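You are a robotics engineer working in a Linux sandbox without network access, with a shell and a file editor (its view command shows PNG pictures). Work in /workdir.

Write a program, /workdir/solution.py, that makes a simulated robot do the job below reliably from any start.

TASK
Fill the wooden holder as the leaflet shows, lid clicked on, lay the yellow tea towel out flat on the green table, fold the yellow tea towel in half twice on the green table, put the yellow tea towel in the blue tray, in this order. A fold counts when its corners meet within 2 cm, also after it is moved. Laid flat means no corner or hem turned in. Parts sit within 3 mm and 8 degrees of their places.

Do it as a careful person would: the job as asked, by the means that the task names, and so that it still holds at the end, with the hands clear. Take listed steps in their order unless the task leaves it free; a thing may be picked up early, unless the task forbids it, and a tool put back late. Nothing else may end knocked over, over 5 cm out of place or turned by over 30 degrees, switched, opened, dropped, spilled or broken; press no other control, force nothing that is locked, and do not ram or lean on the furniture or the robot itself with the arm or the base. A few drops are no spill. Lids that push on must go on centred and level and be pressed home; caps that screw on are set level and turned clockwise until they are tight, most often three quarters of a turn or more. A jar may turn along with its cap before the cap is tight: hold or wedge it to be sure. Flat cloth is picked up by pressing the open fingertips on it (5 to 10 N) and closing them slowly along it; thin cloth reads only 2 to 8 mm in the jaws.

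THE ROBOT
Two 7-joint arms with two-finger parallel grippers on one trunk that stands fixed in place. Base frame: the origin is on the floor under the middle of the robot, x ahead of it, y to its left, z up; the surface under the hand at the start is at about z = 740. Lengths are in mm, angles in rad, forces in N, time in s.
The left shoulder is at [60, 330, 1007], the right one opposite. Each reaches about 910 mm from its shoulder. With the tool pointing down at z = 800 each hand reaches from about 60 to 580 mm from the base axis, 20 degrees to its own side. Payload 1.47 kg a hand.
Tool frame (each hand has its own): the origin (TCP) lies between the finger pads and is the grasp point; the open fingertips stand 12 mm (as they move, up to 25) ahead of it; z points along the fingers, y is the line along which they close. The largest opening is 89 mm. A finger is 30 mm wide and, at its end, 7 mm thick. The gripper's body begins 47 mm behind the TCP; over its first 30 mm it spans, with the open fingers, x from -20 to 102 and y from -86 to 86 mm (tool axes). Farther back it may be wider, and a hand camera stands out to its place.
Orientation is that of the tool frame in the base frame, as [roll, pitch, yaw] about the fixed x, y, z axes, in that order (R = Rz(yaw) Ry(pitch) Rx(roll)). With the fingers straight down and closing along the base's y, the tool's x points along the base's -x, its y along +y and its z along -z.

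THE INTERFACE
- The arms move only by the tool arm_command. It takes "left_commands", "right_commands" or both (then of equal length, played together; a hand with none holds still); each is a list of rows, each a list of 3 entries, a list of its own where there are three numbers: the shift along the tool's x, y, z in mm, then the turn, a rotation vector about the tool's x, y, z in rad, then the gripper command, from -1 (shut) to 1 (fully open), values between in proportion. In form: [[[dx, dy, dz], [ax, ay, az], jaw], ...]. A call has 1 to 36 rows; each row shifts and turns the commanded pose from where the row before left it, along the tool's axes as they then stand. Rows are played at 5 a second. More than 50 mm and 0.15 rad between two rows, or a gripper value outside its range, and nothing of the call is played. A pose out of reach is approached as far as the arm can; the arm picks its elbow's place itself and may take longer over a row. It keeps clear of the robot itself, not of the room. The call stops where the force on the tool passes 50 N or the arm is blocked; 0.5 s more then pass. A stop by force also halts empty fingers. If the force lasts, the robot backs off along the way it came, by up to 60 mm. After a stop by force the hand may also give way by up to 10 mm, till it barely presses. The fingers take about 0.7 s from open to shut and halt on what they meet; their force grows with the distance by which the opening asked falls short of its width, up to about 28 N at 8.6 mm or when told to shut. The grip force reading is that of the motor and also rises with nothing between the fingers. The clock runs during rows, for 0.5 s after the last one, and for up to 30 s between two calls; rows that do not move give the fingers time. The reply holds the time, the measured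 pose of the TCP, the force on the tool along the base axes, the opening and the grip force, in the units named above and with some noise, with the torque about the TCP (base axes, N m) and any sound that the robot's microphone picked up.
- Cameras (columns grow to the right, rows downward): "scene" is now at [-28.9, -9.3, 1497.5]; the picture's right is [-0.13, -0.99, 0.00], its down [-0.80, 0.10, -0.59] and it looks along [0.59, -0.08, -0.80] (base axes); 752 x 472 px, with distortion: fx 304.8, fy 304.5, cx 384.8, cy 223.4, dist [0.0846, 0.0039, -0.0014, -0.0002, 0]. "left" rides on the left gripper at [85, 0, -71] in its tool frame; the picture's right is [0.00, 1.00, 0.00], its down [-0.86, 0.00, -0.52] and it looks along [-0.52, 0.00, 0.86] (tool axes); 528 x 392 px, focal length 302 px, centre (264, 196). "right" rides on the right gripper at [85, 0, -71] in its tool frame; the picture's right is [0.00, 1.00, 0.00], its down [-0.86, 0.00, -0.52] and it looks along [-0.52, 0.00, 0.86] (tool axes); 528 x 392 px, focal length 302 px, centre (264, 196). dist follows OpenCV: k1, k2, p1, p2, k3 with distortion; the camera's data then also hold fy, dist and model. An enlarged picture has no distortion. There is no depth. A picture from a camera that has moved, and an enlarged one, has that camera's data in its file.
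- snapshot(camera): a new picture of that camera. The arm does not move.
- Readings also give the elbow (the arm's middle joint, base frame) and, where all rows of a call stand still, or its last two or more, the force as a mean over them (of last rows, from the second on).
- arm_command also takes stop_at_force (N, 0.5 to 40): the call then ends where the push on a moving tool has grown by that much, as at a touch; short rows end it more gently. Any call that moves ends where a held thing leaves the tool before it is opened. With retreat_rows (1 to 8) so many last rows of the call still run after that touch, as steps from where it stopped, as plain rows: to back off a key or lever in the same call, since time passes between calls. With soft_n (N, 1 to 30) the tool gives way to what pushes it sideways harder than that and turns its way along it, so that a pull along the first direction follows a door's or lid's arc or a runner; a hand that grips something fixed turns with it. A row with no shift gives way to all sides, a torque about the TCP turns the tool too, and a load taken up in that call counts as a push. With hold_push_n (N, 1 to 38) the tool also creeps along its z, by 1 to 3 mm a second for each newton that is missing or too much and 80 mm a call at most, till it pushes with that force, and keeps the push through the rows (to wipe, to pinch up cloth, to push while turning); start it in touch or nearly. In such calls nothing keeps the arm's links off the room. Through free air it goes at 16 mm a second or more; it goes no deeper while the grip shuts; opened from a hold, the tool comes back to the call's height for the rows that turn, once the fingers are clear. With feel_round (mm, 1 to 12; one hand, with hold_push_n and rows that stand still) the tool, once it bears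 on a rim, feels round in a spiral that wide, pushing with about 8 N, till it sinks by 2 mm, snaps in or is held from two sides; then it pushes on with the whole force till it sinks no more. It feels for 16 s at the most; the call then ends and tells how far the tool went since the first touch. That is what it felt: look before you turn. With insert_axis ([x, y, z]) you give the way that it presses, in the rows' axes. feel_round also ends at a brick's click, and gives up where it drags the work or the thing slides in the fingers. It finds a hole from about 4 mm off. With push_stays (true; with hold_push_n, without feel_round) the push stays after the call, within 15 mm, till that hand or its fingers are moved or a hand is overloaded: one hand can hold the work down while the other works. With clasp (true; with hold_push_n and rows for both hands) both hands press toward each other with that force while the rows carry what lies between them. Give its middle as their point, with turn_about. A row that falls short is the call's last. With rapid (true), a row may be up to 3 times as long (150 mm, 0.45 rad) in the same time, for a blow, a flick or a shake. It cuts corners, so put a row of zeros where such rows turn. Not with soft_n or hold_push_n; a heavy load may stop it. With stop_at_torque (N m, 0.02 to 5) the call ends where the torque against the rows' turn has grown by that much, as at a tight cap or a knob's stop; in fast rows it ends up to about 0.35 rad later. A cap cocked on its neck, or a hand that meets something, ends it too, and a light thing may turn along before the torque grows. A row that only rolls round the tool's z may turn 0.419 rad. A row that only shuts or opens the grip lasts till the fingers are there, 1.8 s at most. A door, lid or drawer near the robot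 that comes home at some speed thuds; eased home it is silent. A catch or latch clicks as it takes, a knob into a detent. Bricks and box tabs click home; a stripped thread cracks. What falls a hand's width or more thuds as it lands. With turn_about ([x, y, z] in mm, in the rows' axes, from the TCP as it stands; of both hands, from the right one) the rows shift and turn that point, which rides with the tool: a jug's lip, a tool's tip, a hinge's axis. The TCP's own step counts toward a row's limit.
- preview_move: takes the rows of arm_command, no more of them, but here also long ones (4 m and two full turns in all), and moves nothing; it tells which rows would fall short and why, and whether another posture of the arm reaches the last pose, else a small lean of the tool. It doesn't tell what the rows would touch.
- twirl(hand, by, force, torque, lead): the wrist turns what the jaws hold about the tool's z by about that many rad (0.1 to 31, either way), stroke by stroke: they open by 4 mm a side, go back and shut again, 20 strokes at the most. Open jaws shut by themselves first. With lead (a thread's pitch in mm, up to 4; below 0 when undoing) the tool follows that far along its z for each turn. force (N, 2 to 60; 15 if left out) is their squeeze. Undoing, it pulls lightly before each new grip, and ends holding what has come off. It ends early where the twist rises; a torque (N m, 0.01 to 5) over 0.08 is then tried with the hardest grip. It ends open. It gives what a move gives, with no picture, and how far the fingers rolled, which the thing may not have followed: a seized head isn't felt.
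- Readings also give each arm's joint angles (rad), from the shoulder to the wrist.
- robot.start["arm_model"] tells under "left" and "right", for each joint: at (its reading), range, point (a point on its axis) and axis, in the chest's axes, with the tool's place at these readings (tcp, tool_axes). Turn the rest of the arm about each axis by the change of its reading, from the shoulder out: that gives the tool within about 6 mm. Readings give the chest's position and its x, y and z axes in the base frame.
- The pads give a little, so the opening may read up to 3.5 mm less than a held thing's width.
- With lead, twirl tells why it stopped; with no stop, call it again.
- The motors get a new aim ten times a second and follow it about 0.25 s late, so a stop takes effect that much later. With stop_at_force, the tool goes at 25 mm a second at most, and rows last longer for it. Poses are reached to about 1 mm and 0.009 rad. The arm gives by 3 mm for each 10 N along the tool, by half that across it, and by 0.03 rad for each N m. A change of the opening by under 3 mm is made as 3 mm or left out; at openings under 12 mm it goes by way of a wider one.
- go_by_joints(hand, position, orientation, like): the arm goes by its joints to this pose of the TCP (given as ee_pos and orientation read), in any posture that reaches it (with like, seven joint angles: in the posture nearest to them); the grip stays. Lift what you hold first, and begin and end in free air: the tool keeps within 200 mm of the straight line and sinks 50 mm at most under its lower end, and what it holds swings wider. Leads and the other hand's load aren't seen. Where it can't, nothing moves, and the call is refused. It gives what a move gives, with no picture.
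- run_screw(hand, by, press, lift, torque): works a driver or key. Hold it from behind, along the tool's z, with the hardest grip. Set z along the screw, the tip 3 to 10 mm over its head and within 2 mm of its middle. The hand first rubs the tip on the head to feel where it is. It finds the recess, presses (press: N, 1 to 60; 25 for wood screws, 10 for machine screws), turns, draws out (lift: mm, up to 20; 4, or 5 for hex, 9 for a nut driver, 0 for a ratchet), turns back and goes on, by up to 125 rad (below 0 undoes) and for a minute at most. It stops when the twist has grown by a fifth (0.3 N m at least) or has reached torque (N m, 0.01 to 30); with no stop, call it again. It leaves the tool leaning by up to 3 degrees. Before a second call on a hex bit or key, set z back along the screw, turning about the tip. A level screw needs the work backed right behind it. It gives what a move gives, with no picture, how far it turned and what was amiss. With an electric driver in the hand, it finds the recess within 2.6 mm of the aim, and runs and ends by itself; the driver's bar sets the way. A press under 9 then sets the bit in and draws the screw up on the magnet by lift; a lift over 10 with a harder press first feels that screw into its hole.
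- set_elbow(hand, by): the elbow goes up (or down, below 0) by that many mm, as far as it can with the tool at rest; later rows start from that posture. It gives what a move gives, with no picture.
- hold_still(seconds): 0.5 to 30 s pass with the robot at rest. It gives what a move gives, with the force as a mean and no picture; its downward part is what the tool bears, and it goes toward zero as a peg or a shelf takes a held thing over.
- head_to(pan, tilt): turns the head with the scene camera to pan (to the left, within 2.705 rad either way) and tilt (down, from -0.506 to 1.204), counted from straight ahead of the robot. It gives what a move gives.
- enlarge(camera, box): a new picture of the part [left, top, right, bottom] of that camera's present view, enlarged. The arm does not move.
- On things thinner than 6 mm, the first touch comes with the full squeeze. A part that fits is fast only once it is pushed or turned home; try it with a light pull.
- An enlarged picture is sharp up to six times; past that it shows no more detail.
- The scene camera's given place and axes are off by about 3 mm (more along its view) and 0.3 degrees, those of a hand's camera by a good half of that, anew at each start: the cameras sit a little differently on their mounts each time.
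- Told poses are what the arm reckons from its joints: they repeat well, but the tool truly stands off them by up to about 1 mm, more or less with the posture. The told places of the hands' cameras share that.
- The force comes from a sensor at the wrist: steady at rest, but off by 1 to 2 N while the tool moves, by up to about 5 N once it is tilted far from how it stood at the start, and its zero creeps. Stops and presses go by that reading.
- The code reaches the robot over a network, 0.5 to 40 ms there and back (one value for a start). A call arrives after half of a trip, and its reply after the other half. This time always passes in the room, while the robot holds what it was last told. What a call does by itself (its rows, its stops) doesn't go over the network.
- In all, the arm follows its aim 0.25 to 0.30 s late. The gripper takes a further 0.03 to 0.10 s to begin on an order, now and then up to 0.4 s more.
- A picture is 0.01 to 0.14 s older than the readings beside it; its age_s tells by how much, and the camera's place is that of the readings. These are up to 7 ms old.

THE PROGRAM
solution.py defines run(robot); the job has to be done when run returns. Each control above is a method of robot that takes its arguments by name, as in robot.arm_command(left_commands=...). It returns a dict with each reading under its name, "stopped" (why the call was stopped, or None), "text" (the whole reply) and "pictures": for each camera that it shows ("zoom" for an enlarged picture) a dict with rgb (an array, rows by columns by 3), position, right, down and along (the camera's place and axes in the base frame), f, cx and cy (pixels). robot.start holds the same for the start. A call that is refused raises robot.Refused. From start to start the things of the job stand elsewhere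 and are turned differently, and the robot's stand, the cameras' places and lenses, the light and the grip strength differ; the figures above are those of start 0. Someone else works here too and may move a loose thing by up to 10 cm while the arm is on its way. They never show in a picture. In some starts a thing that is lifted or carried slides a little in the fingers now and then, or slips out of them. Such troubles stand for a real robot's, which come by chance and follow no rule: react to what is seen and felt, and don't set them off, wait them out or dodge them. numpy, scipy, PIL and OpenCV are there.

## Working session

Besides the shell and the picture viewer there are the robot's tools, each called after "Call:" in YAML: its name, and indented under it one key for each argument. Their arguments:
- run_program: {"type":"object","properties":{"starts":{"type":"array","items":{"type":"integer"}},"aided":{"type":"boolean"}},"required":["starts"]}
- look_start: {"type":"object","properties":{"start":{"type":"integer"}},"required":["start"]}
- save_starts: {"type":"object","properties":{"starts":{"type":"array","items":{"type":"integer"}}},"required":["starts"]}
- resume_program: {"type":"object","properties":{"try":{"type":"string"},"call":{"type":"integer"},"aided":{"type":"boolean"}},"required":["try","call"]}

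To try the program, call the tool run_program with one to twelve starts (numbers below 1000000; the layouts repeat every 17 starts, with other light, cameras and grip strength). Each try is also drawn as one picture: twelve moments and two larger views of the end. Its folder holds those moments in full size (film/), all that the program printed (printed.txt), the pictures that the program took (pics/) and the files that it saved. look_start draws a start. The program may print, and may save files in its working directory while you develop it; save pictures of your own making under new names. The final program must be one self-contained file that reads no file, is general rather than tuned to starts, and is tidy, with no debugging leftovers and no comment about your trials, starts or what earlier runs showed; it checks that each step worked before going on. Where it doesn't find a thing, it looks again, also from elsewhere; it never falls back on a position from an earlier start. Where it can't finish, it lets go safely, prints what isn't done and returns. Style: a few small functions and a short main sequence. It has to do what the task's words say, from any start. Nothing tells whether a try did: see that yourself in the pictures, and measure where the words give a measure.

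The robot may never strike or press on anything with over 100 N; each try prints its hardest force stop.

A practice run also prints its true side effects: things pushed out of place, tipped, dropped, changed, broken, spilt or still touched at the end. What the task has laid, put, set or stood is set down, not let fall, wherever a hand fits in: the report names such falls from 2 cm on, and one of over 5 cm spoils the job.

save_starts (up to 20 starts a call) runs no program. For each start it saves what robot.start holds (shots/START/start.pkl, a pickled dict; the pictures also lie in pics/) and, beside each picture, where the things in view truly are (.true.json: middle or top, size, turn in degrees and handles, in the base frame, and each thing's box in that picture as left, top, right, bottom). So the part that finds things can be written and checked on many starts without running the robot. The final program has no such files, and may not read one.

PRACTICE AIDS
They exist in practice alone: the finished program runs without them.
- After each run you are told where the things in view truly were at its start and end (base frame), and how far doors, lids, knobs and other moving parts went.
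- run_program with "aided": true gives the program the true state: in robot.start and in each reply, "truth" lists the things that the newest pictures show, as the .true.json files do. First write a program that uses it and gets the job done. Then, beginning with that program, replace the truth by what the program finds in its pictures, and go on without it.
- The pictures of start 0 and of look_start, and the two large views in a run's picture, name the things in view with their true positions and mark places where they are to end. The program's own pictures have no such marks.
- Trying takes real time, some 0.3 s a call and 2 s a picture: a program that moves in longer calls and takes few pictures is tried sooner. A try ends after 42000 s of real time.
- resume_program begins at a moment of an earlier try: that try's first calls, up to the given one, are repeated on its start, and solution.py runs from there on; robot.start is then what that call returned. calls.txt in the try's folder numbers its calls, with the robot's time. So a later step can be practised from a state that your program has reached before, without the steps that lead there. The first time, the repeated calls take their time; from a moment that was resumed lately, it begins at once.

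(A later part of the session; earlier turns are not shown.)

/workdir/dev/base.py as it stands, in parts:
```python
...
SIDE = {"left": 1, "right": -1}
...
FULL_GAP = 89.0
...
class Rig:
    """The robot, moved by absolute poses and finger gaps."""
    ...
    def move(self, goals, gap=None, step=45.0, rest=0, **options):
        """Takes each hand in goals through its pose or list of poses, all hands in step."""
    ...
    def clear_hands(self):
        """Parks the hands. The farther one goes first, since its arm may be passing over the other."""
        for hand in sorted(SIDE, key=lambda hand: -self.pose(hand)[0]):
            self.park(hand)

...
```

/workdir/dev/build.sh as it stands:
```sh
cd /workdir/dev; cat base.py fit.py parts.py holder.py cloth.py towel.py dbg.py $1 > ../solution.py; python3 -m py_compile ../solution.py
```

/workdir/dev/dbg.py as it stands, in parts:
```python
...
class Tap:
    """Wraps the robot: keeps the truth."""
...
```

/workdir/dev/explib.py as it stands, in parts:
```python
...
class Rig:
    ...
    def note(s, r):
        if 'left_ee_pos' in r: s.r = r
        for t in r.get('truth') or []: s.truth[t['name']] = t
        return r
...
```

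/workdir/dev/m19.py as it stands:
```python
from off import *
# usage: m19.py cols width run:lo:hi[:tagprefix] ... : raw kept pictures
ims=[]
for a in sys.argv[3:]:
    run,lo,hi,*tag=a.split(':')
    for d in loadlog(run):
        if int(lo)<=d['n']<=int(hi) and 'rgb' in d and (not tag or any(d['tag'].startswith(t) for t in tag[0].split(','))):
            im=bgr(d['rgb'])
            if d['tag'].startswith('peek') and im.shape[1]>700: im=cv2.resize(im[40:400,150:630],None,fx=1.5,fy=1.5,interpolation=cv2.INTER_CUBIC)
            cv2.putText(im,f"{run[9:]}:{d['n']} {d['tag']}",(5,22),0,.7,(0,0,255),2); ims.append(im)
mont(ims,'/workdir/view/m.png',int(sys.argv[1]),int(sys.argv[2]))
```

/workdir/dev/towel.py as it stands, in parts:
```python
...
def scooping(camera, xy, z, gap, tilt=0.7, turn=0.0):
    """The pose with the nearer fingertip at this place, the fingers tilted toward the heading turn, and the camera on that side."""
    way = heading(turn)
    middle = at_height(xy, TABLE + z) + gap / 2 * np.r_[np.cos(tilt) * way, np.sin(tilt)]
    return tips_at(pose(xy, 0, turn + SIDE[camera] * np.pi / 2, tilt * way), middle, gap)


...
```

```bash
cd /workdir; for d in runs/085_*; do echo "== $d"; grep -E "FOLD1|FOLD2|TRAY|TURNED|folded\? [12]|in tray|UNEVEN|LOST|NUDGED" $d/notes.txt | sed -e 's/np.float64//g' -e 's/ open.*sides/ s/' | cut -c1-215; done
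```

```text
== runs/085_start148
[234 329s] NUDGED (array([ 624.89, -363.72]), (0.294234636520736)) [ 21.28 -67.61   0.47  -0.    -0.01  -0.  ] [-0.1  1.5  0. ]
[443 871s] UNEVEN 30.0
[525 1058s] UNEVEN 23.0
[599 1225s] LOST 295.95 [2.0, 0.0] stopped in row 12 (right hand): the held thing left the tool; the commanded pose is now the measured one
== runs/085_start149
[425 777s] FOLD1 area 74 [318. 228. 317. 224.] [0.8, 0.8, 0.76, 0.73] [[342, 71, 742], [278, -237, 745], [280, -243, 741], [340, 70, 741]] s [315.   7. 319.   2.] diag [320. 313.]
[425 777s] folded? 1 True [0.76, 0.8, 0.8, 0.73] 10.94
[439 804s] TURNED area 69 [226. 296. 226. 289.] [0.67, 0.32, 0.25, 0.24] [[553, 49, 743], [246, 47, 736], [242, 43, 729], [553, 50, 741]] s [307.   9. 311.   2.] diag [311. 307.]
[459 839s] FOLD2 area 37 [228. 154. 226. 149.] [0.68, 0.67, 0.62, 0.32] [[553, 49, 743], [549, 47, 745], [549, 46, 746], [553, 50, 741]] s [5. 1. 8. 2.] diag [6. 6.]
[459 839s] folded? 2 True [0.68, 0.62, 0.67, 0.32] 0.0
[494 900s] TRAY area 39 [155. 240. 162. 226.] [0.53, 0.36, 0.22, 0.13, 0.02] [[445, -360, 746], [444, -363, 748], [447, -364, 750], [443, -362, 745]] s [4. 4. 7. 3.] diag [6. 3.]
[494 900s] in tray? -0.6 38539.06 [155.16 240.02 161.73 225.53]
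== runs/085_start151
[418 776s] FOLD1 area 74 [315. 229. 315. 224.] [0.78, 0.77, 0.71, 0.67] [[433, -119, 752], [491, 188, 742], [493, 192, 741], [432, -120, 741]] s [313.   5. 318.  11.] diag [317. 314.]
[418 776s] folded? 1 True [0.77, 0.67, 0.71, 0.78] 0.0
[432 802s] TURNED area 67 [224. 291. 224. 287.] [0.85, 0.76, 0.25, 0.23] [[388, 52, 735], [700, 59, 742], [704, 58, 741], [393, 52, 725]] s [312.   4. 311.  11.] diag [316. 308.]
[473 886s] FOLD2 area 37 [227. 155. 225. 153.] [0.62, 0.48, 0.48, 0.4] [[688, 55, 744], [700, 59, 742], [704, 57, 741], [679, 54, 753]] s [13.  5. 28. 13.] diag [16. 24.]
[473 886s] folded? 2 True [0.62, 0.4, 0.48, 0.48] 118.75
[504 966s] LOST 138.3 [0.0, 3.6] stopped in row 7 (right hand): the force on the tool changed by as much as was asked; the commanded pose now lies on the row's line, as far along as the tool got
[506 968s] ASTRAY 33.21 {'right': array([  0.3,  -0.5, -33.2,  -0. ,  -0. ,   0. ])} ['right hand out of reach, approached as far as the arm can: row 1 (row 1: the arm is stretched; short by 3.0 mm and 0.0 rad)']
== runs/085_start153
== runs/085_start154
[227 282s] NUDGED (array([ 610.42, -294.33]), (-0.2860515014492435)) [-21.17 -68.85   0.2   -0.    -0.     0.  ] [0.8 2.  1. ]
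== runs/085_start155
[321 525s] FOLD1 area 74 [318. 230. 318. 228.] [0.83, 0.75, 0.74, 0.72] [[440, 217, 741], [382, -94, 741], [381, -94, 743], [439, 218, 743]] s [316.   2. 317.   2.] diag [317. 317.]
[321 525s] folded? 1 True [0.72, 0.75, 0.83, 0.74] 0.0
[335 552s] TURNED area 70 [226. 298. 227. 296.] [0.76, 0.55, 0.26, 0.24] [[658, 170, 741], [344, 170, 734], [343, 172, 739], [659, 172, 743]] s [314.   5. 316.   3.] diag [315. 315.]
[355 587s] FOLD2 area 37 [228. 154. 227. 157.] [0.81, 0.79, 0.73, 0.62] [[659, 171, 741], [657, 172, 746], [664, 173, 744], [660, 173, 743]] s [5. 7. 4. 3.] diag [6. 4.]
[355 587s] folded? 2 True [0.62, 0.73, 0.81, 0.79] 0.0
[390 649s] TRAY area 37 [150. 240. 157. 231.] [0.66, 0.3, 0.11, 0.05] [[535, -259, 745], [531, -261, 750], [535, -254, 748], [533, -257, 747]] s [7. 8. 4. 3.] diag [6. 5.]
[390 649s] in tray? -11.56 37462.5 [150.15 240.4  157.22 231.1 ]
[455 807s] NUDGED (array([ 595.36, -367.78]), (-0.4081489921169774)) [-28.12 -65.72   0.2   -0.     0.     0.  ] [0.  1.3 0.7]
== runs/085_start157
[219 276s] ASTRAY 23.47 {'left': array([ -4.5 ,   1.3 , -23.  ,   0.  ,  -0.02,   0.  ])} []
[253 362s] NUDGED (array([ 611.68, -291.12]), (-0.3080529286350855)) [-21.64 -67.57   0.1   -0.     0.01   0.01] [0.3 1.5 0.7]
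[328 561s] ASTRAY 45.49 {'right': array([ 1.99, -0.78, 45.44, -0.  , -0.02,  0.03])} ['right hand out of reach, approached as far as the arm can: row 2 (row 2: the arm would meet the other arm; short by 5.0 mm and 0
== runs/085_start159
[245 345s] NUDGED (array([ 592.51, -351.95]), (-0.4423742592424347)) [-30.35 -64.27   1.    -0.     0.    -0.  ] [1.4 2.1 0. ]
[425 816s] UNEVEN 23.0
[571 1190s] FOLD1 area 74 [316. 225. 314. 226.] [0.84, 0.77, 0.73, 0.71] [[278, -148, 742], [339, 160, 743], [341, 166, 741], [276, -143, 741]] s [314.   7. 316.   5.] diag [320. 309.]
[571 1190s] folded? 1 True [0.84, 0.73, 0.71, 0.77] 0.0
[585 1214s] TURNED area 68 [225. 292. 226. 289.] [0.83, 0.79, 0.25, 0.24] [[245, 52, 721], [547, 62, 743], [553, 60, 741], [247, 52, 719]] s [303.   7. 307.   3.] diag [309. 301.]
[605 1250s] FOLD2 area 37 [228. 153. 220. 155.] [0.67, 0.62, 0.56, 0.19] [[561, 54, 748], [547, 63, 743], [554, 61, 741], [549, 53, 752]] s [17.  8. 14. 13.] diag [12. 14.]
[605 1250s] folded? 2 True [0.67, 0.56, 0.62, 0.19] 0.0
== runs/085_start160
[432 790s] FOLD1 area 74 [316. 226. 313. 225.] [0.82, 0.75, 0.75, 0.71] [[328, -114, 748], [386, 192, 745], [387, 196, 741], [325, -116, 741]] s [311.   6. 318.   8.] diag [316. 314.]
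[432 790s] folded? 1 True [0.82, 0.71, 0.75, 0.75] 0.0
[446 818s] TURNED area 69 [224. 297. 226. 291.] [0.74, 0.72, 0.25, 0.24] [[291, 54, 734], [599, 61, 745], [604, 61, 741], [293, 56, 726]] s [308.   6. 311.   8.] diag [313. 307.]
[453 834s] ASTRAY 149.63 {'left': array([-119.99,   -1.5 ,  -89.38,    0.  ,    0.48,    0.01]), 'right': array([-115.12,   -2.64,  -84.18,    0.  ,    0.45,   -0.  ])} ["left hand out of reach, approached as far as
[453 834s] LOST 149.63 [2.5, 2.5] None
[461 846s] FOLD1 area 68 [226. 294. 225. 288.] [0.79, 0.78, 0.27, 0.24] [[290, 54, 730], [598, 60, 745], [602, 61, 741], [293, 56, 722]] s [308.   6. 310.   9.] diag [312. 306.]
[461 846s] folded? 1 False [0.24, 0.27, 0.78, 0.79] 0.0
[605 1217s] FOLD1 area 73 [315. 228. 314. 228.] [0.78, 0.73, 0.73, 0.72] [[389, 198, 741], [323, -111, 743], [324, -112, 745], [388, 195, 743]] s [316.   2. 314.   4.] diag [317. 313.]
[605 1217s] folded? 1 True [0.73, 0.72, 0.73, 0.78] 0.0
[619 1242s] TURNED area 68 [224. 297. 226. 291.] [0.73, 0.64, 0.24, 0.23] [[604, 63, 741], [291, 57, 730], [290, 56, 732], [600, 63, 743]] s [313.   2. 310.   4.] diag [314. 309.]
[626 1257s] ASTRAY 149.36 {'left': array([-119.95,   -1.87,  -88.98,    0.  ,    0.48,   -0.  ]), 'right': array([-114.84,   -2.68,  -83.98,    0.01,    0.44,   -0.  ])} ["left hand out of reach, approached as far a
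[626 1257s] LOST 149.36 [2.5, 2.8] None
[634 1268s] FOLD1 area 68 [224. 294. 226. 289.] [0.77, 0.67, 0.26, 0.24] [[602, 62, 741], [292, 58, 723], [291, 57, 726], [599, 63, 743]] s [311.   3. 309.   4.] diag [311. 308.]
[634 1268s] folded? 1 False [0.26, 0.24, 0.77, 0.67] 93.75
== runs/085_start161
[450 841s] FOLD1 area 73 [317. 224. 316. 224.] [0.76, 0.75, 0.73, 0.55] [[338, 218, 741], [274, -93, 741], [278, -97, 742], [334, 213, 744]] s [318.   6. 315.   7.] diag [321. 312.]
[450 841s] folded? 1 True [0.73, 0.55, 0.75, 0.76] 0.0
[464 866s] TURNED area 67 [224. 288. 225. 285.] [0.75, 0.75, 0.27, 0.25] [[549, 168, 741], [249, 161, 713], [248, 158, 713], [543, 171, 744]] s [301.   3. 297.   7.] diag [302. 296.]
[484 902s] FOLD2 area 37 [226. 144. 224. 160.] [0.62, 0.56, 0.2, 0.14] [[541, 174, 741], [529, 164, 753], [543, 166, 755], [534, 178, 744]] s [20. 14. 19.  9.] diag [16. 17.]
[484 902s] folded? 2 True [0.56, 0.62, 0.2, 0.14] 0.0
[630 1244s] FOLD1 area 74 [318. 225. 311. 225.] [0.79, 0.76, 0.75, 0.68] [[340, 222, 741], [273, -89, 741], [272, -93, 743], [337, 216, 744]] s [318.   5. 316.   7.] diag [322. 312.]
[630 1244s] folded? 1 True [0.68, 0.75, 0.79, 0.76] 0.0
[644 1271s] TURNED area 67 [225. 287. 226. 287.] [0.82, 0.7, 0.27, 0.25] [[551, 166, 741], [245, 162, 717], [240, 164, 719], [544, 168, 745]] s [307.   6. 305.   8.] diag [312. 300.]
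[664 1305s] FOLD2 area 37 [228. 154. 222. 153.] [0.69, 0.56, 0.48, 0.36] [[544, 173, 741], [531, 163, 747], [549, 161, 745], [534, 177, 744]] s [17. 18. 22. 11.] diag [14. 15.]
[664 1305s] folded? 2 True [0.56, 0.69, 0.48, 0.36] 193.75
== runs/085_start162
[200 262s] ASTRAY 23.1 {'left': array([ -4.2 ,   0.8 , -22.7 ,   0.  ,  -0.02,   0.  ])} []
[355 632s] FOLD1 area 75 [319. 229. 312. 222.] [0.89, 0.74, 0.69, 0.36] [[489, 194, 743], [427, -114, 743], [427, -120, 741], [488, 191, 741]] s [314.   6. 317.   4.] diag [320. 311.]
[355 632s] folded? 1 True [0.69, 0.74, 0.89, 0.36] 0.0
[369 660s] TURNED area 68 [225. 290. 220. 291.] [0.62, 0.59, 0.27, 0.23] [[704, 57, 744], [392, 54, 735], [394, 52, 720], [701, 58, 741]] s [312.  15. 308.   4.] diag [311. 309.]
[403 727s] FOLD2 area 37 [227. 154. 225. 150.] [0.66, 0.63, 0.57, 0.49] [[702, 60, 743], [696, 58, 746], [696, 56, 750], [697, 61, 741]] s [ 7.  4. 10.  5.] diag [10.  6.]
[403 727s] folded? 2 True [0.63, 0.57, 0.49, 0.66] 0.0
[437 790s] TRAY area 38 [159. 234. 158. 225.] [0.43, 0.36, 0.33, 0.07] [[499, -387, 747], [500, -393, 749], [501, -393, 753], [498, -392, 745]] s [6. 4. 9. 5.] diag [9. 5.]
[437 790s] in tray? 4.83 38367.19 [159.1  234.07 158.16 224.71]
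== runs/085_start163
[311 519s] FOLD1 area 73 [316. 231. 314. 225.] [0.78, 0.77, 0.73, 0.68] [[496, 218, 741], [437, -92, 741], [434, -90, 742], [496, 220, 743]] s [316.   4. 316.   3.] diag [314. 318.]
[311 519s] folded? 1 True [0.68, 0.78, 0.73, 0.77] 0.0
[325 545s] TURNED area 68 [225. 294. 226. 293.] [0.71, 0.62, 0.26, 0.24] [[706, 172, 741], [393, 167, 731], [394, 171, 735], [708, 173, 743]] s [313.   6. 314.   3.] diag [312. 315.]
[345 580s] FOLD2 area 37 [226. 155. 228. 157.] [0.83, 0.76, 0.69, 0.53] [[707, 173, 741], [704, 170, 748], [707, 172, 744], [709, 174, 743]] s [8. 5. 3. 3.] diag [3. 8.]
[345 580s] folded? 2 True [0.53, 0.69, 0.76, 0.83] 0.0
[381 650s] TRAY area 38 [153. 238. 161. 227.] [0.35, 0.25, 0.14, 0.05] [[578, -450, 745], [580, -453, 753], [578, -450, 748], [577, -447, 747]] s [9. 6. 3. 4.] diag [3. 9.]
[381 650s] in tray? -9.54 38217.19 [152.52 237.83 160.77 227.05]
```

```bash
cd /workdir; grep -E "ASTRAY" runs/085_start160/notes.txt | head -1 | cut -c190-900; for s in 160 151 162 161 159; do echo == $s; grep -E "jutting|under|shut|JUTTED|ends|laid" runs/085_start$s/notes.txt | sed -e 's/np.float64//g' -e 's/array//g' | cut -c1-190 | head -14; done; python3 dev/m19.py 5 380 085_start161:465:484 085_start161:645:664 085_start151:433:473
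```

```text
each, approached as far as the arm can: row 3 (row 3: the arm would meet the robot's body; short by 8.0 mm and 0.035 rad)"]
== 160
[446 818s] jutting? [445.84 -58.32] [ 1.66 -0.32] 0.01 319.68
[449 828s]   under across [  43. -265. -270.   41.] along [195. 203. 203. 197.] z [ -6.   5.   1. -14.] w 88.8 88.8
[452 833s]   shut across [   4. -299. -304.    3.] along [193. 201. 201. 194.] z [26.  5.  1. 24.] w 2.5 2.8
[619 1242s] jutting? [445.3  -57.02] [1.12 0.  ] 0.01 319.68
[622 1251s]   under across [-272.   41.   42. -268.] along [204. 198. 197. 204.] z [  1. -10.  -8.   3.] w 88.8 88.8
[625 1256s]   shut across [-303.    3.    2. -299.] along [203. 194. 192. 204.] z [ 1. 25. 30.  3.] w 2.8 2.8
== 151
[432 802s] jutting? [539.56 -58.8 ] [-3.86 -0.8 ] 0.01 418.92
[439 819s] JUTTED area 67 [224. 291. 224. 287.] [0.85, 0.75, 0.25, 0.23] [[387, 52, 735], [700, 59, 742], [704, 58, 741], [393, 52, 725]] open 0.5 top 747.0 sides [313.   4. 311.  12.] diag 
[439 819s] jutting? [539.51 -58.91] [-3.91 -0.91] 0.01 418.92
[446 837s] JUTTED area 67 [224. 291. 224. 287.] [0.86, 0.76, 0.27, 0.23] [[387, 52, 735], [700, 59, 742], [704, 58, 741], [392, 52, 725]] open 0.51 top 747.0 sides [313.   4. 312.  11.] diag
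[446 837s] jutting? [540.05 -59.17] [-3.38 -1.17] 0.01 418.92
[453 854s] JUTTED area 67 [224. 290. 224. 286.] [0.85, 0.76, 0.27, 0.23] [[387, 52, 735], [700, 59, 742], [704, 58, 741], [392, 52, 725]] open 0.51 top 747.0 sides [313.   4. 312.  11.] diag
[453 854s] jutting? [539.12 -58.74] [-4.31 -0.74] 0.01 418.92
[456 862s]   under across [  34. -279. -283.   29.] along [195. 201. 200. 195.] z [ -5.   2.   1. -15.] w 88.8 88.8
[459 867s]   shut across [ -14. -304. -308.   -5.] along [190. 202. 201. 192.] z [22.  2.  1. 11.] w 3.6 4.1
[462 870s] ends {'left': ([665.14,  24.03]), 'right': ([ 671.09, -139.5 ])} {'left': (38.436450265731196), 'right': (36.144547829948976)} [[543, 53, 855], [700, 59, 742], [704, 57, 741], [53
[464 875s] laid [656.76  24.45  14.5 ] [[672, 49, 769], [700, 59, 742], [704, 57, 741], [657, 53, 768]]
== 162
[369 660s] jutting? [541.88 -57.5 ] [-2.04  0.  ] 0.01 419.42
[376 677s] JUTTED area 68 [224. 291. 220. 291.] [0.63, 0.58, 0.28, 0.23] [[704, 57, 744], [392, 54, 733], [394, 52, 719], [701, 58, 741]] open 0.5 top 747.0 sides [312.  14. 308.   4.] diag 
[376 677s] jutting? [542.27 -57.77] [-1.64  0.  ] 0.01 419.42
[383 693s] JUTTED area 68 [224. 291. 220. 291.] [0.66, 0.55, 0.28, 0.23] [[704, 57, 744], [391, 54, 733], [394, 52, 719], [701, 58, 741]] open 0.5 top 747.0 sides [313.  14. 308.   4.] diag 
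[383 693s] jutting? [542.26 -57.86] [-1.66  0.  ] 0.01 419.42
[386 702s]   under across [-273.   40.   37. -270.] along [199. 195. 193. 200.] z [  4.  -7. -21.   1.] w 88.8 88.8
[389 707s]   shut across [-301.    5.    6. -296.] along [202. 191. 190. 203.] z [ 3. 26. 27.  1.] w 3.6 2.9
[392 711s] ends {'left': ([670.21,  25.64]), 'right': ([ 678.34, -136.94])} {'left': (35.578835780533325), 'right': (33.71390207615258)} [[702, 60, 743], [535, 52, 864], [534, 51, 867], [697
[394 715s] laid [661.21  25.65  12.5 ] [[701, 59, 744], [662, 53, 780], [661, 52, 783], [697, 60, 741]]
[403 727s] jutting? [623.87 -55.48] [124.96   0.  ] -1.58 419.42
[413 748s] JUTTED area 33 [158. 206. 150. 200.] [0.7, 0.49, 0.25, 0.24] [[392, 23, 724], [393, 17, 728], [390, 17, 738], [398, 17, 717]] open 0.26 top 755.0 sides [ 7. 10. 22. 11.] diag [15.
[413 748s] jutting? [498.82 -56.34] [-0.1  0. ] 0.02 419.42
[416 757s]   under across [42. 41. 44. 36.] along [65. 59. 59. 59.] z [-16. -12.  -2. -23.] w 40.3 88.8
[419 762s]   shut across [ 6.  1. -3. 12.] along [64. 59. 59. 56.] z [22. 28. 30. 12.] w 40.3 4.3
== 161
[464 866s] jutting? [386.19  52.59] [-5.04  0.  ] 0.02 266.72
[467 876s]   under across [269. -31. -32. 263.] along [-199. -193. -190. -202.] z [  1. -27. -27.   4.] w 88.7 88.7
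[470 881s]   shut across [299.  -3. -13. 293.] along [-204. -186. -188. -209.] z [ 1. 21. 26.  4.] w 11.5 2.5
[473 885s] ends {'left': ([505.39, 137.16]), 'right': ([514.31, -26.09])} {'left': (39.47307935474467), 'right': (36.55239526447011)} [[541, 174, 741], [379, 158, 866], [379, 160, 878], [535
[475 889s] laid [495.94 136.8   13.5 ] [[541, 174, 741], [495, 160, 781], [496, 162, 793], [535, 178, 744]]
[644 1271s] jutting? [385.85  52.74] [-5.38  0.  ] 0.0 266.72
[647 1281s]   under across [271. -35. -40. 264.] along [-196. -191. -193. -198.] z [  1. -23. -21.   5.] w 88.7 88.7
[650 1285s]   shut across [304.  -1.  -8. 294.] along [-197. -186. -182. -201.] z [ 1. 24. 32.  4.] w 4.7 4.0
[653 1290s] ends {'left': ([509.34, 134.15]), 'right': ([509.62, -29.39])} {'left': (38.72730067608265), 'right': (38.021696754978024)} [[547, 168, 741], [380, 156, 867], [380, 152, 877], [5
[655 1294s] laid [500.99 134.2   12.6 ] [[546, 170, 741], [500, 156, 782], [501, 153, 791], [536, 173, 744]]
== 159
[585 1214s] jutting? [392.45 -55.  ] [-2.01  0.  ] 0.01 269.96
[588 1224s]   under across [  39. -263. -269.   37.] along [190. 201. 199. 190.] z [-19.   3.   1. -20.] w 88.7 88.7
[591 1230s]   shut across [   7. -294. -301.    4.] along [186. 204. 201. 187.] z [30.  3.  1. 25.] w 2.7 2.4
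[594 1234s] ends {'left': ([522.82,  28.55]), 'right': ([ 524.49, -134.57])} {'left': (35.78807999414718), 'right': (34.22447597668091)} [[383, 50, 869], [546, 64, 743], [553, 62, 741], [383
[596 1238s] laid [514.41  28.13  15.1 ] [[514, 51, 787], [547, 64, 743], [554, 61, 741], [513, 52, 783]]
```

View /workdir/view/m.png

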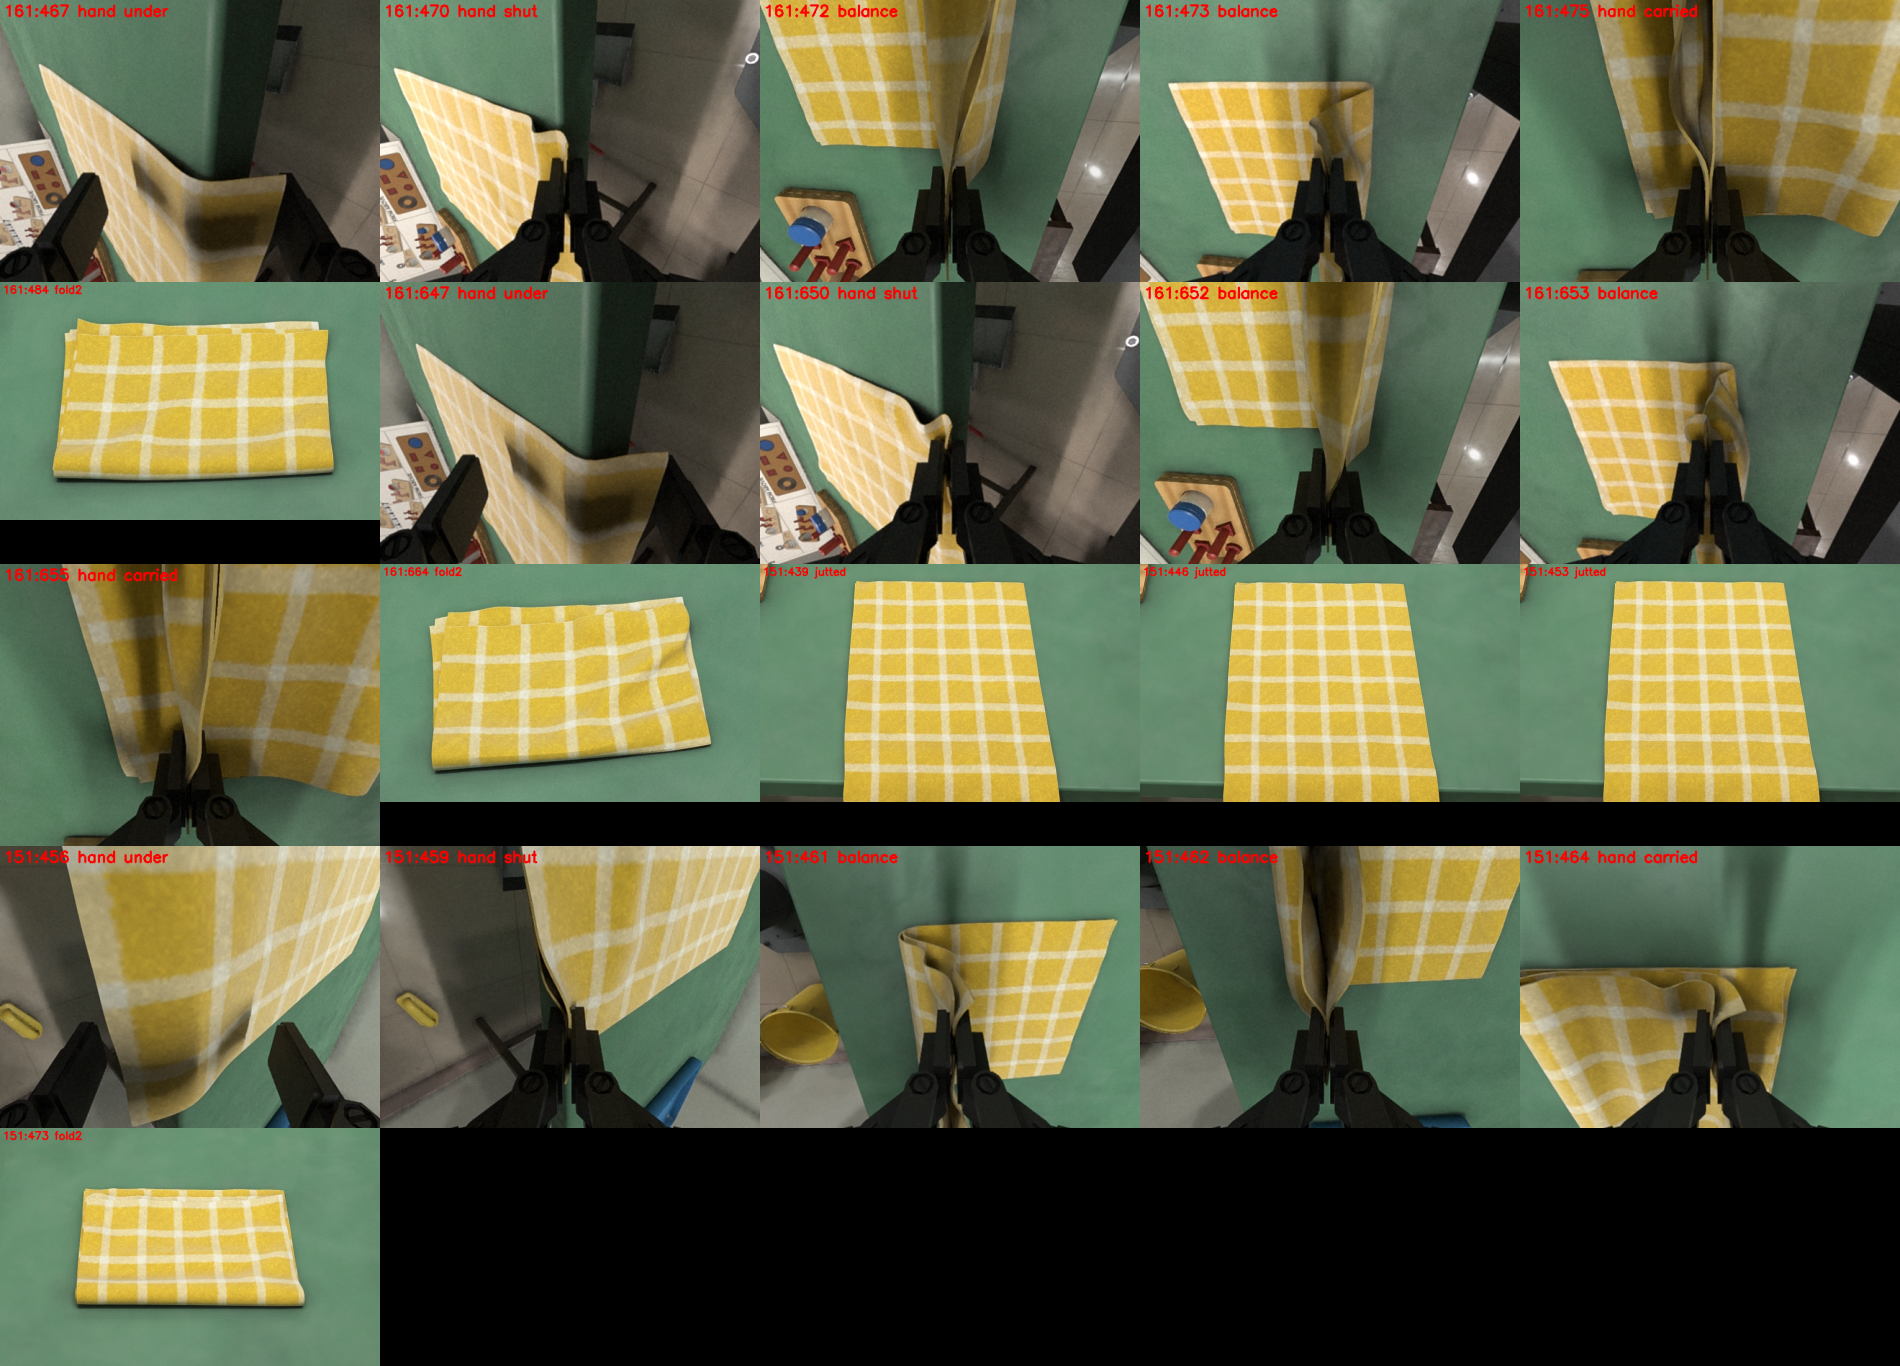

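```bash
cd /workdir; grep -n "def find_table" -A22 dev/*.py | cut -d- -f3- | head -30; grep -h "jutting?" runs/085_start1{49,55,63}/notes.txt | cut -c1-100; cat > dev/e34.py <<'E'
def run(robot):
    robot = Tap(robot); rig = Rig(robot)
    def rep(tag):
        note(tag, str(rig.state['stopped'])[:130], [l[:170] for l in rig.state['text'].splitlines() if 'reach' in l], *[np.round(rig.state[h + '_joint angles'], 1) for h in SIDE], *[np.round(rig.state[h + '_elbow']) for h in SIDE])
    for front, y0 in [(320, -58), (419, -58), (370, -58), (320, 55), (419, 55)]:
        rig.clear_hands()
        note('CASE', front, y0)
        ys = {h: y0 + 82 * SIDE[h] for h in SIDE}; camera = 'right' if y0 > 0 else 'left'
        def poses(stops): return {hand: [scooping(camera, (front - out, y), *stop) for out, *stop in stops] for hand, y in ys.items()}
        rig.move(poses([(45, 120, FULL_GAP, 0.5)]), gap=FULL_GAP); rep('start')
        rig.move(poses([(o, z, 89, t) for o, z, t in [(45, -28, 0.6), (22, -40, 0.75), (7, -45, 0.85)]]), step=15, rest=1); rep('under')
        rig.move(poses([(9, 2, 89)]), step=8); rep('up')
        rig.move(poses([(9, 2, 0)]), step=8, gap=0); rep('shut')
        rig.move(poses([(-28, 35, 0, 0.45), (-116, 100, 0, 0.1)]), step=12); rep('lift')
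E
sh dev/build.sh e34.py
```

```text
dev/parts.py:71:def find_table(view):
    """The lowest and the highest corner of the green table top."""
    grid = Map((150, -950), (1350, 850), 3)
    green = largest_patch(ndimage.binary_opening(grid.layer(view, colours(view)["green"], TABLE) > 0.5, iterations=3))
    top = grid.xy[green]
    if len(top) < 20000:
        return None
    fronts = grid.xy[green.argmax(0), 0, 0][green.any(0)]
    near = top[top[:, 0] < np.median(fronts) + 250]
    apron = TABLE_THICKNESS * (np.median(fronts) - view.eye[0]) / (view.eye[2] - TABLE + TABLE_THICKNESS)
    return (np.array([np.percentile(fronts, 30) + apron + 5, np.percentile(near[:, 1], 0.3)]),
            np.array([np.percentile(top[:, 0], 99.5), np.percentile(near[:, 1], 99.7)]))


# ---------------------------------------------------------------- the holder and its parts

@dataclass(frozen=True, eq=False)
class Part:
    name: str
    kind: str
    width: float    # where it is gripped
    height: float
    tips: float     # how far above its underside the fingertips hold it

dev/parts0.py:71:def find_table(view):
    """The lowest and the highest corner of the green table top."""
    grid = Map((150, -950), (1350, 850), 3)
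    green = largest_patch(ndimage.binary_opening(grid.layer(view, colours(view)["green"], TABLE) > 0.5, iterations=3))
    top = grid.xy[green]
    if len(top) < 20000:
[439 804s] jutting? [396.74 -67.45] [-0.5  -9.45] 0.01 272.74
[459 839s] jutting? [479.87 -65.4 ] [127.63   0.  ] -1.56 272.74
[469 858s] jutting? [354.08 -68.4 ] [1.84 0.  ] 0.01 272.74
[335 552s] jutting? [501.44  54.73] [4.37 0.  ] 0.0 372.56
[355 587s] jutting? [588.18  57.03] [136.12   0.  ] -1.57 372.56
[365 607s] jutting? [456.75  50.21] [4.69 0.  ] -0.0 372.56
[325 545s] jutting? [551.28  58.  ] [1.39 0.  ] 0.01 425.39
[345 580s] jutting? [633.65  61.3 ] [128.76   0.  ] -1.57 425.39
[355 602s] jutting? [513.23  57.32] [8.34 0.  ] 0.01 425.39
```

Call:
run_program:
  starts: [9]
  aided: true

```text
start 9: the program ran to its end; ended at 117 s after 45 calls; force stops 0; side effects: none; picture: runs/086_start9/film.png
truly, at the start (base frame, mm): wooden holder middle [761.0, 284.0, 769.0], turned -91.0 degrees; large pastry ring middle [627.0, 208.0, 748.0], turned -57.0 degrees; medium pastry ring middle [519.0, 405.0, 748.0], turned 91.0 degrees; small pastry ring middle [566.0, 86.0, 748.0], turned 103.0 degrees; tiny pastry ring middle [548.0, 252.0, 748.0], turned 161.0 degrees; round cake stamp middle [507.0, 479.0, 765.0], turned -123.0 degrees; square cake stamp middle [448.0, 356.0, 765.0], turned 57.0 degrees; triangular cake stamp middle [667.0, 336.0, 765.0], turned -136.0 degrees; oblong cake stamp middle [586.0, 393.0, 765.0], turned 99.0 degrees; dye pot middle [662.0, 474.0, 755.0], turned -25.0 degrees; dye pot lid middle [487.0, 265.0, 746.0], turned -109.0 degrees; yellow tea towel middle [717.0, -80.0, 760.0], its own corners [[635.0, -123.0, 741.0],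 [722.0, -200.0, 752.0], [864.0, -25.0, 741.0], [720.0, 72.0, 741.0]], 28% lying open; green table top [765.0, -50.0, 740.0], turned -90.0 degrees; tray top [605.0, -466.0, 744.0], turned -91.0 degrees
truly, at the end (base frame, mm): wooden holder middle [761.0, 284.0, 769.0], turned -91.0 degrees; large pastry ring middle [627.0, 208.0, 748.0], turned -57.0 degrees; medium pastry ring middle [519.0, 405.0, 748.0], turned 91.0 degrees; small pastry ring middle [566.0, 86.0, 748.0], turned 103.0 degrees; tiny pastry ring middle [548.0, 252.0, 748.0], turned 161.0 degrees; round cake stamp middle [507.0, 479.0, 765.0], turned -123.0 degrees; square cake stamp middle [448.0, 356.0, 765.0], turned 57.0 degrees; triangular cake stamp middle [667.0, 336.0, 765.0], turned -136.0 degrees; oblong cake stamp middle [586.0, 393.0, 765.0], turned 99.0 degrees; dye pot middle [662.0, 474.0, 755.0], turned -25.0 degrees; dye pot lid middle [487.0, 265.0, 746.0], turned -109.0 degrees; yellow tea towel middle [717.0, -80.0, 760.0], its own corners [[635.0, -123.0, 741.0], [722.0, -200.0, 752.0], [864.0, -25.0, 741.0], [720.0, 72.0, 741.0]], 28% lying open; green table top [765.0, -50.0, 740.0], turned -90.0 degrees; tray top [605.0, -466.0, 744.0], turned -91.0 degrees; holder leaflet middle [979.0, 206.0, 873.0], turned -85.0 degrees
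```

```bash
cd /workdir; cat runs/086_start9/notes.txt | cut -c1-420
```

```text
[2 7s] CASE 320 -58
[3 12s] start None [] [-0.4 -1.5  1.4  2.6  1.3  1.2  1.8] [ 0.3 -0.8  0.6  3.   0.1  0.5 -0.8] [-196.  180. 1032.] [-124. -361. 1239.]
[4 16s] under None [] [-0.3 -1.7  2.1  2.5  1.7  0.6  2. ] [ 0.6  0.2  0.3  2.8 -2.1  0.8  1.4] [-202.  204.  943.] [ 137. -259. 1286.]
[5 18s] up None [] [-0.3 -1.7  1.8  2.6  1.7  0.8  1.8] [ 0.5 -0.1  0.2  2.8 -2.   0.5  1. ] [-197.  186.  965.] [  79. -306. 1303.]
[6 20s] shut None [] [-0.2 -1.6  1.9  2.6  1.6  0.8  2. ] [ 0.6 -0.1  0.3  2.9 -1.9  0.5  1.2] [-217.  226.  971.] [  80. -298. 1302.]
[7 21s] ASTRAY 146.33 {'left': array([-118.25,   -0.7 ,  -86.18,    0.  ,    0.48,    0.01]), 'right': array([-112.75,    0.1 ,  -81.78,   -0.  ,    0.45,    0.  ])} ["left hand out of reach, approached as far as the arm can: row 3 (row 3: the arm would meet the robot's body; short by 7.0 mm and 0.035 rad)"]
[7 21s] lift None ["left hand out of reach, approached as far as the arm can: row 3 (row 3: the arm would meet the robot's body; short by 7.0 mm and 0.035 rad)"] [-0.3 -1.6  1.8  2.6  1.6  0.9  1.8] [ 0.5 -0.1  0.2  2.9 -1.7  0.3  0.8] [-199.  184.  992.] [  67. -315. 1304.]
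[10 26s] ASTRAY 92.0 {'left': array([  0.  ,   0.1 , -92.  ,  -0.  ,   0.58,   0.01])} ["left hand out of reach, approached as far as the arm can: row 1 (row 1: the arm would meet the robot's body; short by 18.0 mm and 0.122 rad)"]
[11 29s] CASE 419 -58
[12 33s] start None [] [-0.7 -1.   1.5  2.4  1.1  0.7  1.7] [-0.  -0.4  0.6  2.8 -0.2  0.3 -0.8] [ -99.  134. 1165.] [ -20. -299. 1292.]
[13 37s] under None [] [-0.9 -1.4  2.1  2.3  2.   0.2  1.4] [ 0.1  0.3  0.5  2.6 -2.3  0.8  1.2] [ -86.   73. 1042.] [ 197. -289. 1268.]
[14 39s] up None [] [-0.9 -1.1  2.   2.4  1.6  0.3  1.4] [ 0.1  0.1  0.5  2.6 -2.1  0.4  0.9] [ -68.   82. 1111.] [ 148. -302. 1290.]
[15 41s] shut None [] [-0.9 -1.   2.1  2.4  1.6  0.1  1.5] [ 0.1  0.1  0.5  2.7 -2.1  0.5  1.1] [ -76.   96. 1131.] [ 145. -296. 1290.]
[16 45s] lift None [] [-1.5 -0.9  1.9  1.8  0.9  1.1  1.6] [-0.2  0.2  0.6  2.1 -0.2  0.7 -1. ] [ 101.   96. 1186.] [ 176. -320. 1281.]
[20 52s] CASE 370 -58
[21 57s] start None [] [-0.4 -0.9  1.4  2.6  0.8  0.6  1.9] [ 0.1 -0.6  0.6  2.9 -0.   0.4 -0.8] [-120.  189. 1197.] [ -71. -319. 1274.]
[22 62s] under None ['left hand out of reach, approached as far as the arm can: row 13 (row 13: the arm would meet the other arm; short by 6.0 mm and 0.052 rad)'] [-1.  -0.9  2.2  2.6  0.5 -0.2  2.6] [ 0.2  0.3  0.5  2.7 -2.2  0.8  1.3] [ -47.   96. 1157.] [ 175. -280. 1277.]
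[23 64s] up None [] [-1.  -0.7  2.1  2.6  0.5 -0.1  2.4] [ 0.1  0.   0.5  2.7 -2.1  0.5  1. ] [ -28.  128. 1207.] [ 113. -299. 1298.]
[24 66s] shut None [] [-0.8 -0.8  2.1  2.7  0.6 -0.1  2.5] [ 0.2  0.   0.6  2.8 -2.1  0.5  1.1] [ -62.  134. 1195.] [ 112. -293. 1298.]
[25 70s] lift None [] [-1.6 -0.4  2.1  2.1  0.4  0.8  1.9] [ 0.1  0.1  0.3  2.3 -0.1  0.7 -1.1] [ 102.  180. 1261.] [ 128. -305. 1296.]
[29 77s] CASE 320 55
[30 83s] start None [] [ 0.3 -0.8  0.6  3.   0.1  0.5 -0.8] [-0.4 -1.5  1.4  2.6  1.3  1.2  1.8] [-122.  360. 1241.] [-196. -180. 1030.]
[31 87s] under None [] [ 0.6  0.2  0.3  2.8 -2.1  0.8  1.4] [-0.3 -1.7  2.1  2.5  1.7  0.6  2. ] [ 138.  258. 1285.] [-203. -208.  941.]
[32 89s] up None [] [ 0.5 -0.1  0.2  2.8 -2.   0.5  1. ] [-0.3 -1.6  1.9  2.6  1.7  0.8  1.8] [  81.  304. 1303.] [-197. -184.  971.]
[33 91s] shut None [] [ 0.6 -0.1  0.3  2.9 -1.9  0.5  1.1] [-0.2 -1.6  1.9  2.6  1.6  0.8  2. ] [  79.  298. 1302.] [-217. -226.  976.]
[34 92s] ASTRAY 145.06 {'left': array([-113.35,    0.4 ,  -81.58,   -0.  ,    0.45,    0.  ]), 'right': array([-117.55,    1.2 ,  -84.98,   -0.  ,    0.48,    0.  ])} ["right hand out of reach, approached as far as the arm can: row 3 (row 3: the arm would meet the robot's body; short by 5.0 mm and 0.017 rad)"]
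[34 92s] lift None ["right hand out of reach, approached as far as the arm can: row 3 (row 3: the arm would meet the robot's body; short by 5.0 mm and 0.017 rad)"] [ 0.5 -0.1  0.2  2.9 -1.7  0.3  0.7] [-0.3 -1.6  1.8  2.6  1.6  0.9  1.8] [  68.  314. 1304.] [-198. -182. 1002.]
[37 97s] ASTRAY 90.6 {'right': array([  0.  ,   0.  , -90.6 ,   0.  ,   0.58,   0.  ])} ["right hand out of reach, approached as far as the arm can: row 1 (row 1: the arm would meet the robot's body; short by 18.0 mm and 0.122 rad)"]
[37 97s] PARK refused
[38 98s] ASTRAY 524.16 {'right': array([  56.6 ,  475.3 , -213.6 ,   -0.57,    0.5 ,    0.01])} ["right hand out of reach, approached as far as the arm can: row 3 (row 3: the arm would meet the robot's body; short by 24.0 mm and 0.105 rad)"]
[39 101s] CASE 419 55
[40 106s] start None [] [-0.  -0.4  0.6  2.8 -0.2  0.3 -0.8] [-0.7 -1.   1.5  2.4  1.1  0.7  1.7] [ -18.  296. 1292.] [-102. -135. 1163.]
[41 110s] under None [] [ 0.1  0.3  0.5  2.6 -2.3  0.8  1.2] [-0.9 -1.3  2.1  2.3  2.   0.2  1.3] [ 198.  289. 1268.] [ -82.  -72. 1046.]
[42 112s] up None [] [ 0.1  0.2  0.5  2.6 -2.1  0.5  0.9] [-0.9 -1.1  2.   2.4  1.6  0.2  1.4] [ 150.  302. 1289.] [ -58.  -84. 1126.]
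[43 113s] shut None [] [ 0.1  0.1  0.5  2.7 -2.1  0.5  1.1] [-0.9 -1.1  2.1  2.4  1.6  0.2  1.5] [ 145.  296. 1290.] [ -83.  -97. 1124.]
[44 117s] lift None [] [-0.2  0.2  0.6  2.1 -0.3  0.7 -1. ] [-1.5 -0.9  1.8  1.8  0.9  1.1  1.6] [ 177.  321. 1281.] [  97.  -95. 1185.]
```

```bash
cd /workdir; cat > dev/e34.py <<'E'
def run(robot):
    robot = Tap(robot); rig = Rig(robot)
    def rep(tag):
        note(tag, str(rig.state['stopped'])[:100], [l[:5] + l[60:170] for l in rig.state['text'].splitlines() if 'reach' in l], *[np.round(rig.state[h + '_joint angles'], 1) for h in SIDE], np.round(rig.state['left_elbow']))
    for front, y0, T, el in [(322, -58, 0, 200), (322, -58, 0.15, 0), (322, -40, 0, 0), (372, -58, 0.15, 0), (422, -58, 0.15, 0), (272, -55, 0, 0), (372, -20, 0, 0), (422, 0, 0, 0)]:
        rig.clear_hands()
        note('CASE', front, y0, T, el)
        ys = {h: y0 + 82 * SIDE[h] for h in SIDE}; camera = 'right' if y0 > 0 else 'left'
        def poses(stops): return {hand: [scooping(camera, (front - out, y), *stop) for out, *stop in stops] for hand, y in ys.items()}
        rig.move(poses([(45, 120, FULL_GAP, 0.5 - T)]), gap=FULL_GAP); rep('start')
        if el: rig.state = robot.set_elbow(hand=camera, by=el); rep('elbow')
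        way = [(45, -28, 0.6), (22, -40, 0.75)] if front > 310 else [(45, -28, 0.55), (27, -32, 0.55), (16, -40, 0.7)]
        rig.move(poses([(o, z, 89, t - T) for o, z, t in [*way, (7, -45, 0.85)]]), step=15, rest=1); rep('under')
        rig.move(poses([(9, 2, 89, 0.7 - T)]), step=8)
        rig.move(poses([(9, 2, 0, 0.7 - T)]), step=8, gap=0); rep('shut')
        if rig.move(poses([(-28, 35, 0, 0.45), (-116, 100, 0, 0.1)]), step=12):
            rep('stuck'); rig.state = robot.set_elbow(hand=camera, by=200); rep('elbow')
            rig.move(poses([(-28, 35, 0, 0.45), (-116, 100, 0, 0.1)]), step=12)
        rep('lift')
E
sh dev/build.sh e34.py
```

```text
(no output)
```

Call:
run_program:
  starts: [9]
  aided: true

```text
start 9: the program ran to its end; ended at 194 s after 72 calls; force stops 0; side effects: none; picture: runs/087_start9/film.png
truly, at the start (base frame, mm): wooden holder middle [761.0, 284.0, 769.0], turned -91.0 degrees; large pastry ring middle [627.0, 208.0, 748.0], turned -57.0 degrees; medium pastry ring middle [519.0, 405.0, 748.0], turned 91.0 degrees; small pastry ring middle [566.0, 86.0, 748.0], turned 103.0 degrees; tiny pastry ring middle [548.0, 252.0, 748.0], turned 161.0 degrees; round cake stamp middle [507.0, 479.0, 765.0], turned -123.0 degrees; square cake stamp middle [448.0, 356.0, 765.0], turned 57.0 degrees; triangular cake stamp middle [667.0, 336.0, 765.0], turned -136.0 degrees; oblong cake stamp middle [586.0, 393.0, 765.0], turned 99.0 degrees; dye pot middle [662.0, 474.0, 755.0], turned -25.0 degrees; dye pot lid middle [487.0, 265.0, 746.0], turned -109.0 degrees; yellow tea towel middle [717.0, -80.0, 760.0], its own corners [[635.0, -123.0, 741.0], [722.0, -200.0, 752.0], [864.0, -25.0, 741.0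], [720.0, 72.0, 741.0]], 28% lying open; green table top [765.0, -50.0, 740.0], turned -90.0 degrees; tray top [605.0, -466.0, 744.0], turned -91.0 degrees
truly, at the end (base frame, mm): wooden holder middle [761.0, 284.0, 769.0], turned -91.0 degrees; large pastry ring middle [627.0, 208.0, 748.0], turned -57.0 degrees; medium pastry ring middle [519.0, 405.0, 748.0], turned 91.0 degrees; small pastry ring middle [566.0, 86.0, 748.0], turned 103.0 degrees; tiny pastry ring middle [548.0, 252.0, 748.0], turned 161.0 degrees; round cake stamp middle [507.0, 479.0, 765.0], turned -123.0 degrees; square cake stamp middle [448.0, 356.0, 765.0], turned 57.0 degrees; triangular cake stamp middle [667.0, 336.0, 765.0], turned -136.0 degrees; oblong cake stamp middle [586.0, 393.0, 765.0], turned 99.0 degrees; dye pot middle [662.0, 474.0, 755.0], turned -25.0 degrees; dye pot lid middle [487.0, 265.0, 746.0], turned -109.0 degrees; yellow tea towel middle [717.0, -80.0, 760.0], its own corners [[635.0, -123.0, 741.0], [722.0, -200.0, 752.0], [864.0, -25.0, 741.0], [720.0, 72.0, 741.0]], 28% lying open; green table top [765.0, -50.0, 740.0], turned -90.0 degrees; tray top [605.0, -466.0, 744.0], turned -91.0 degrees; blue tray middle [605.0, -466.0, 752.0], turned -91.0 degrees
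```

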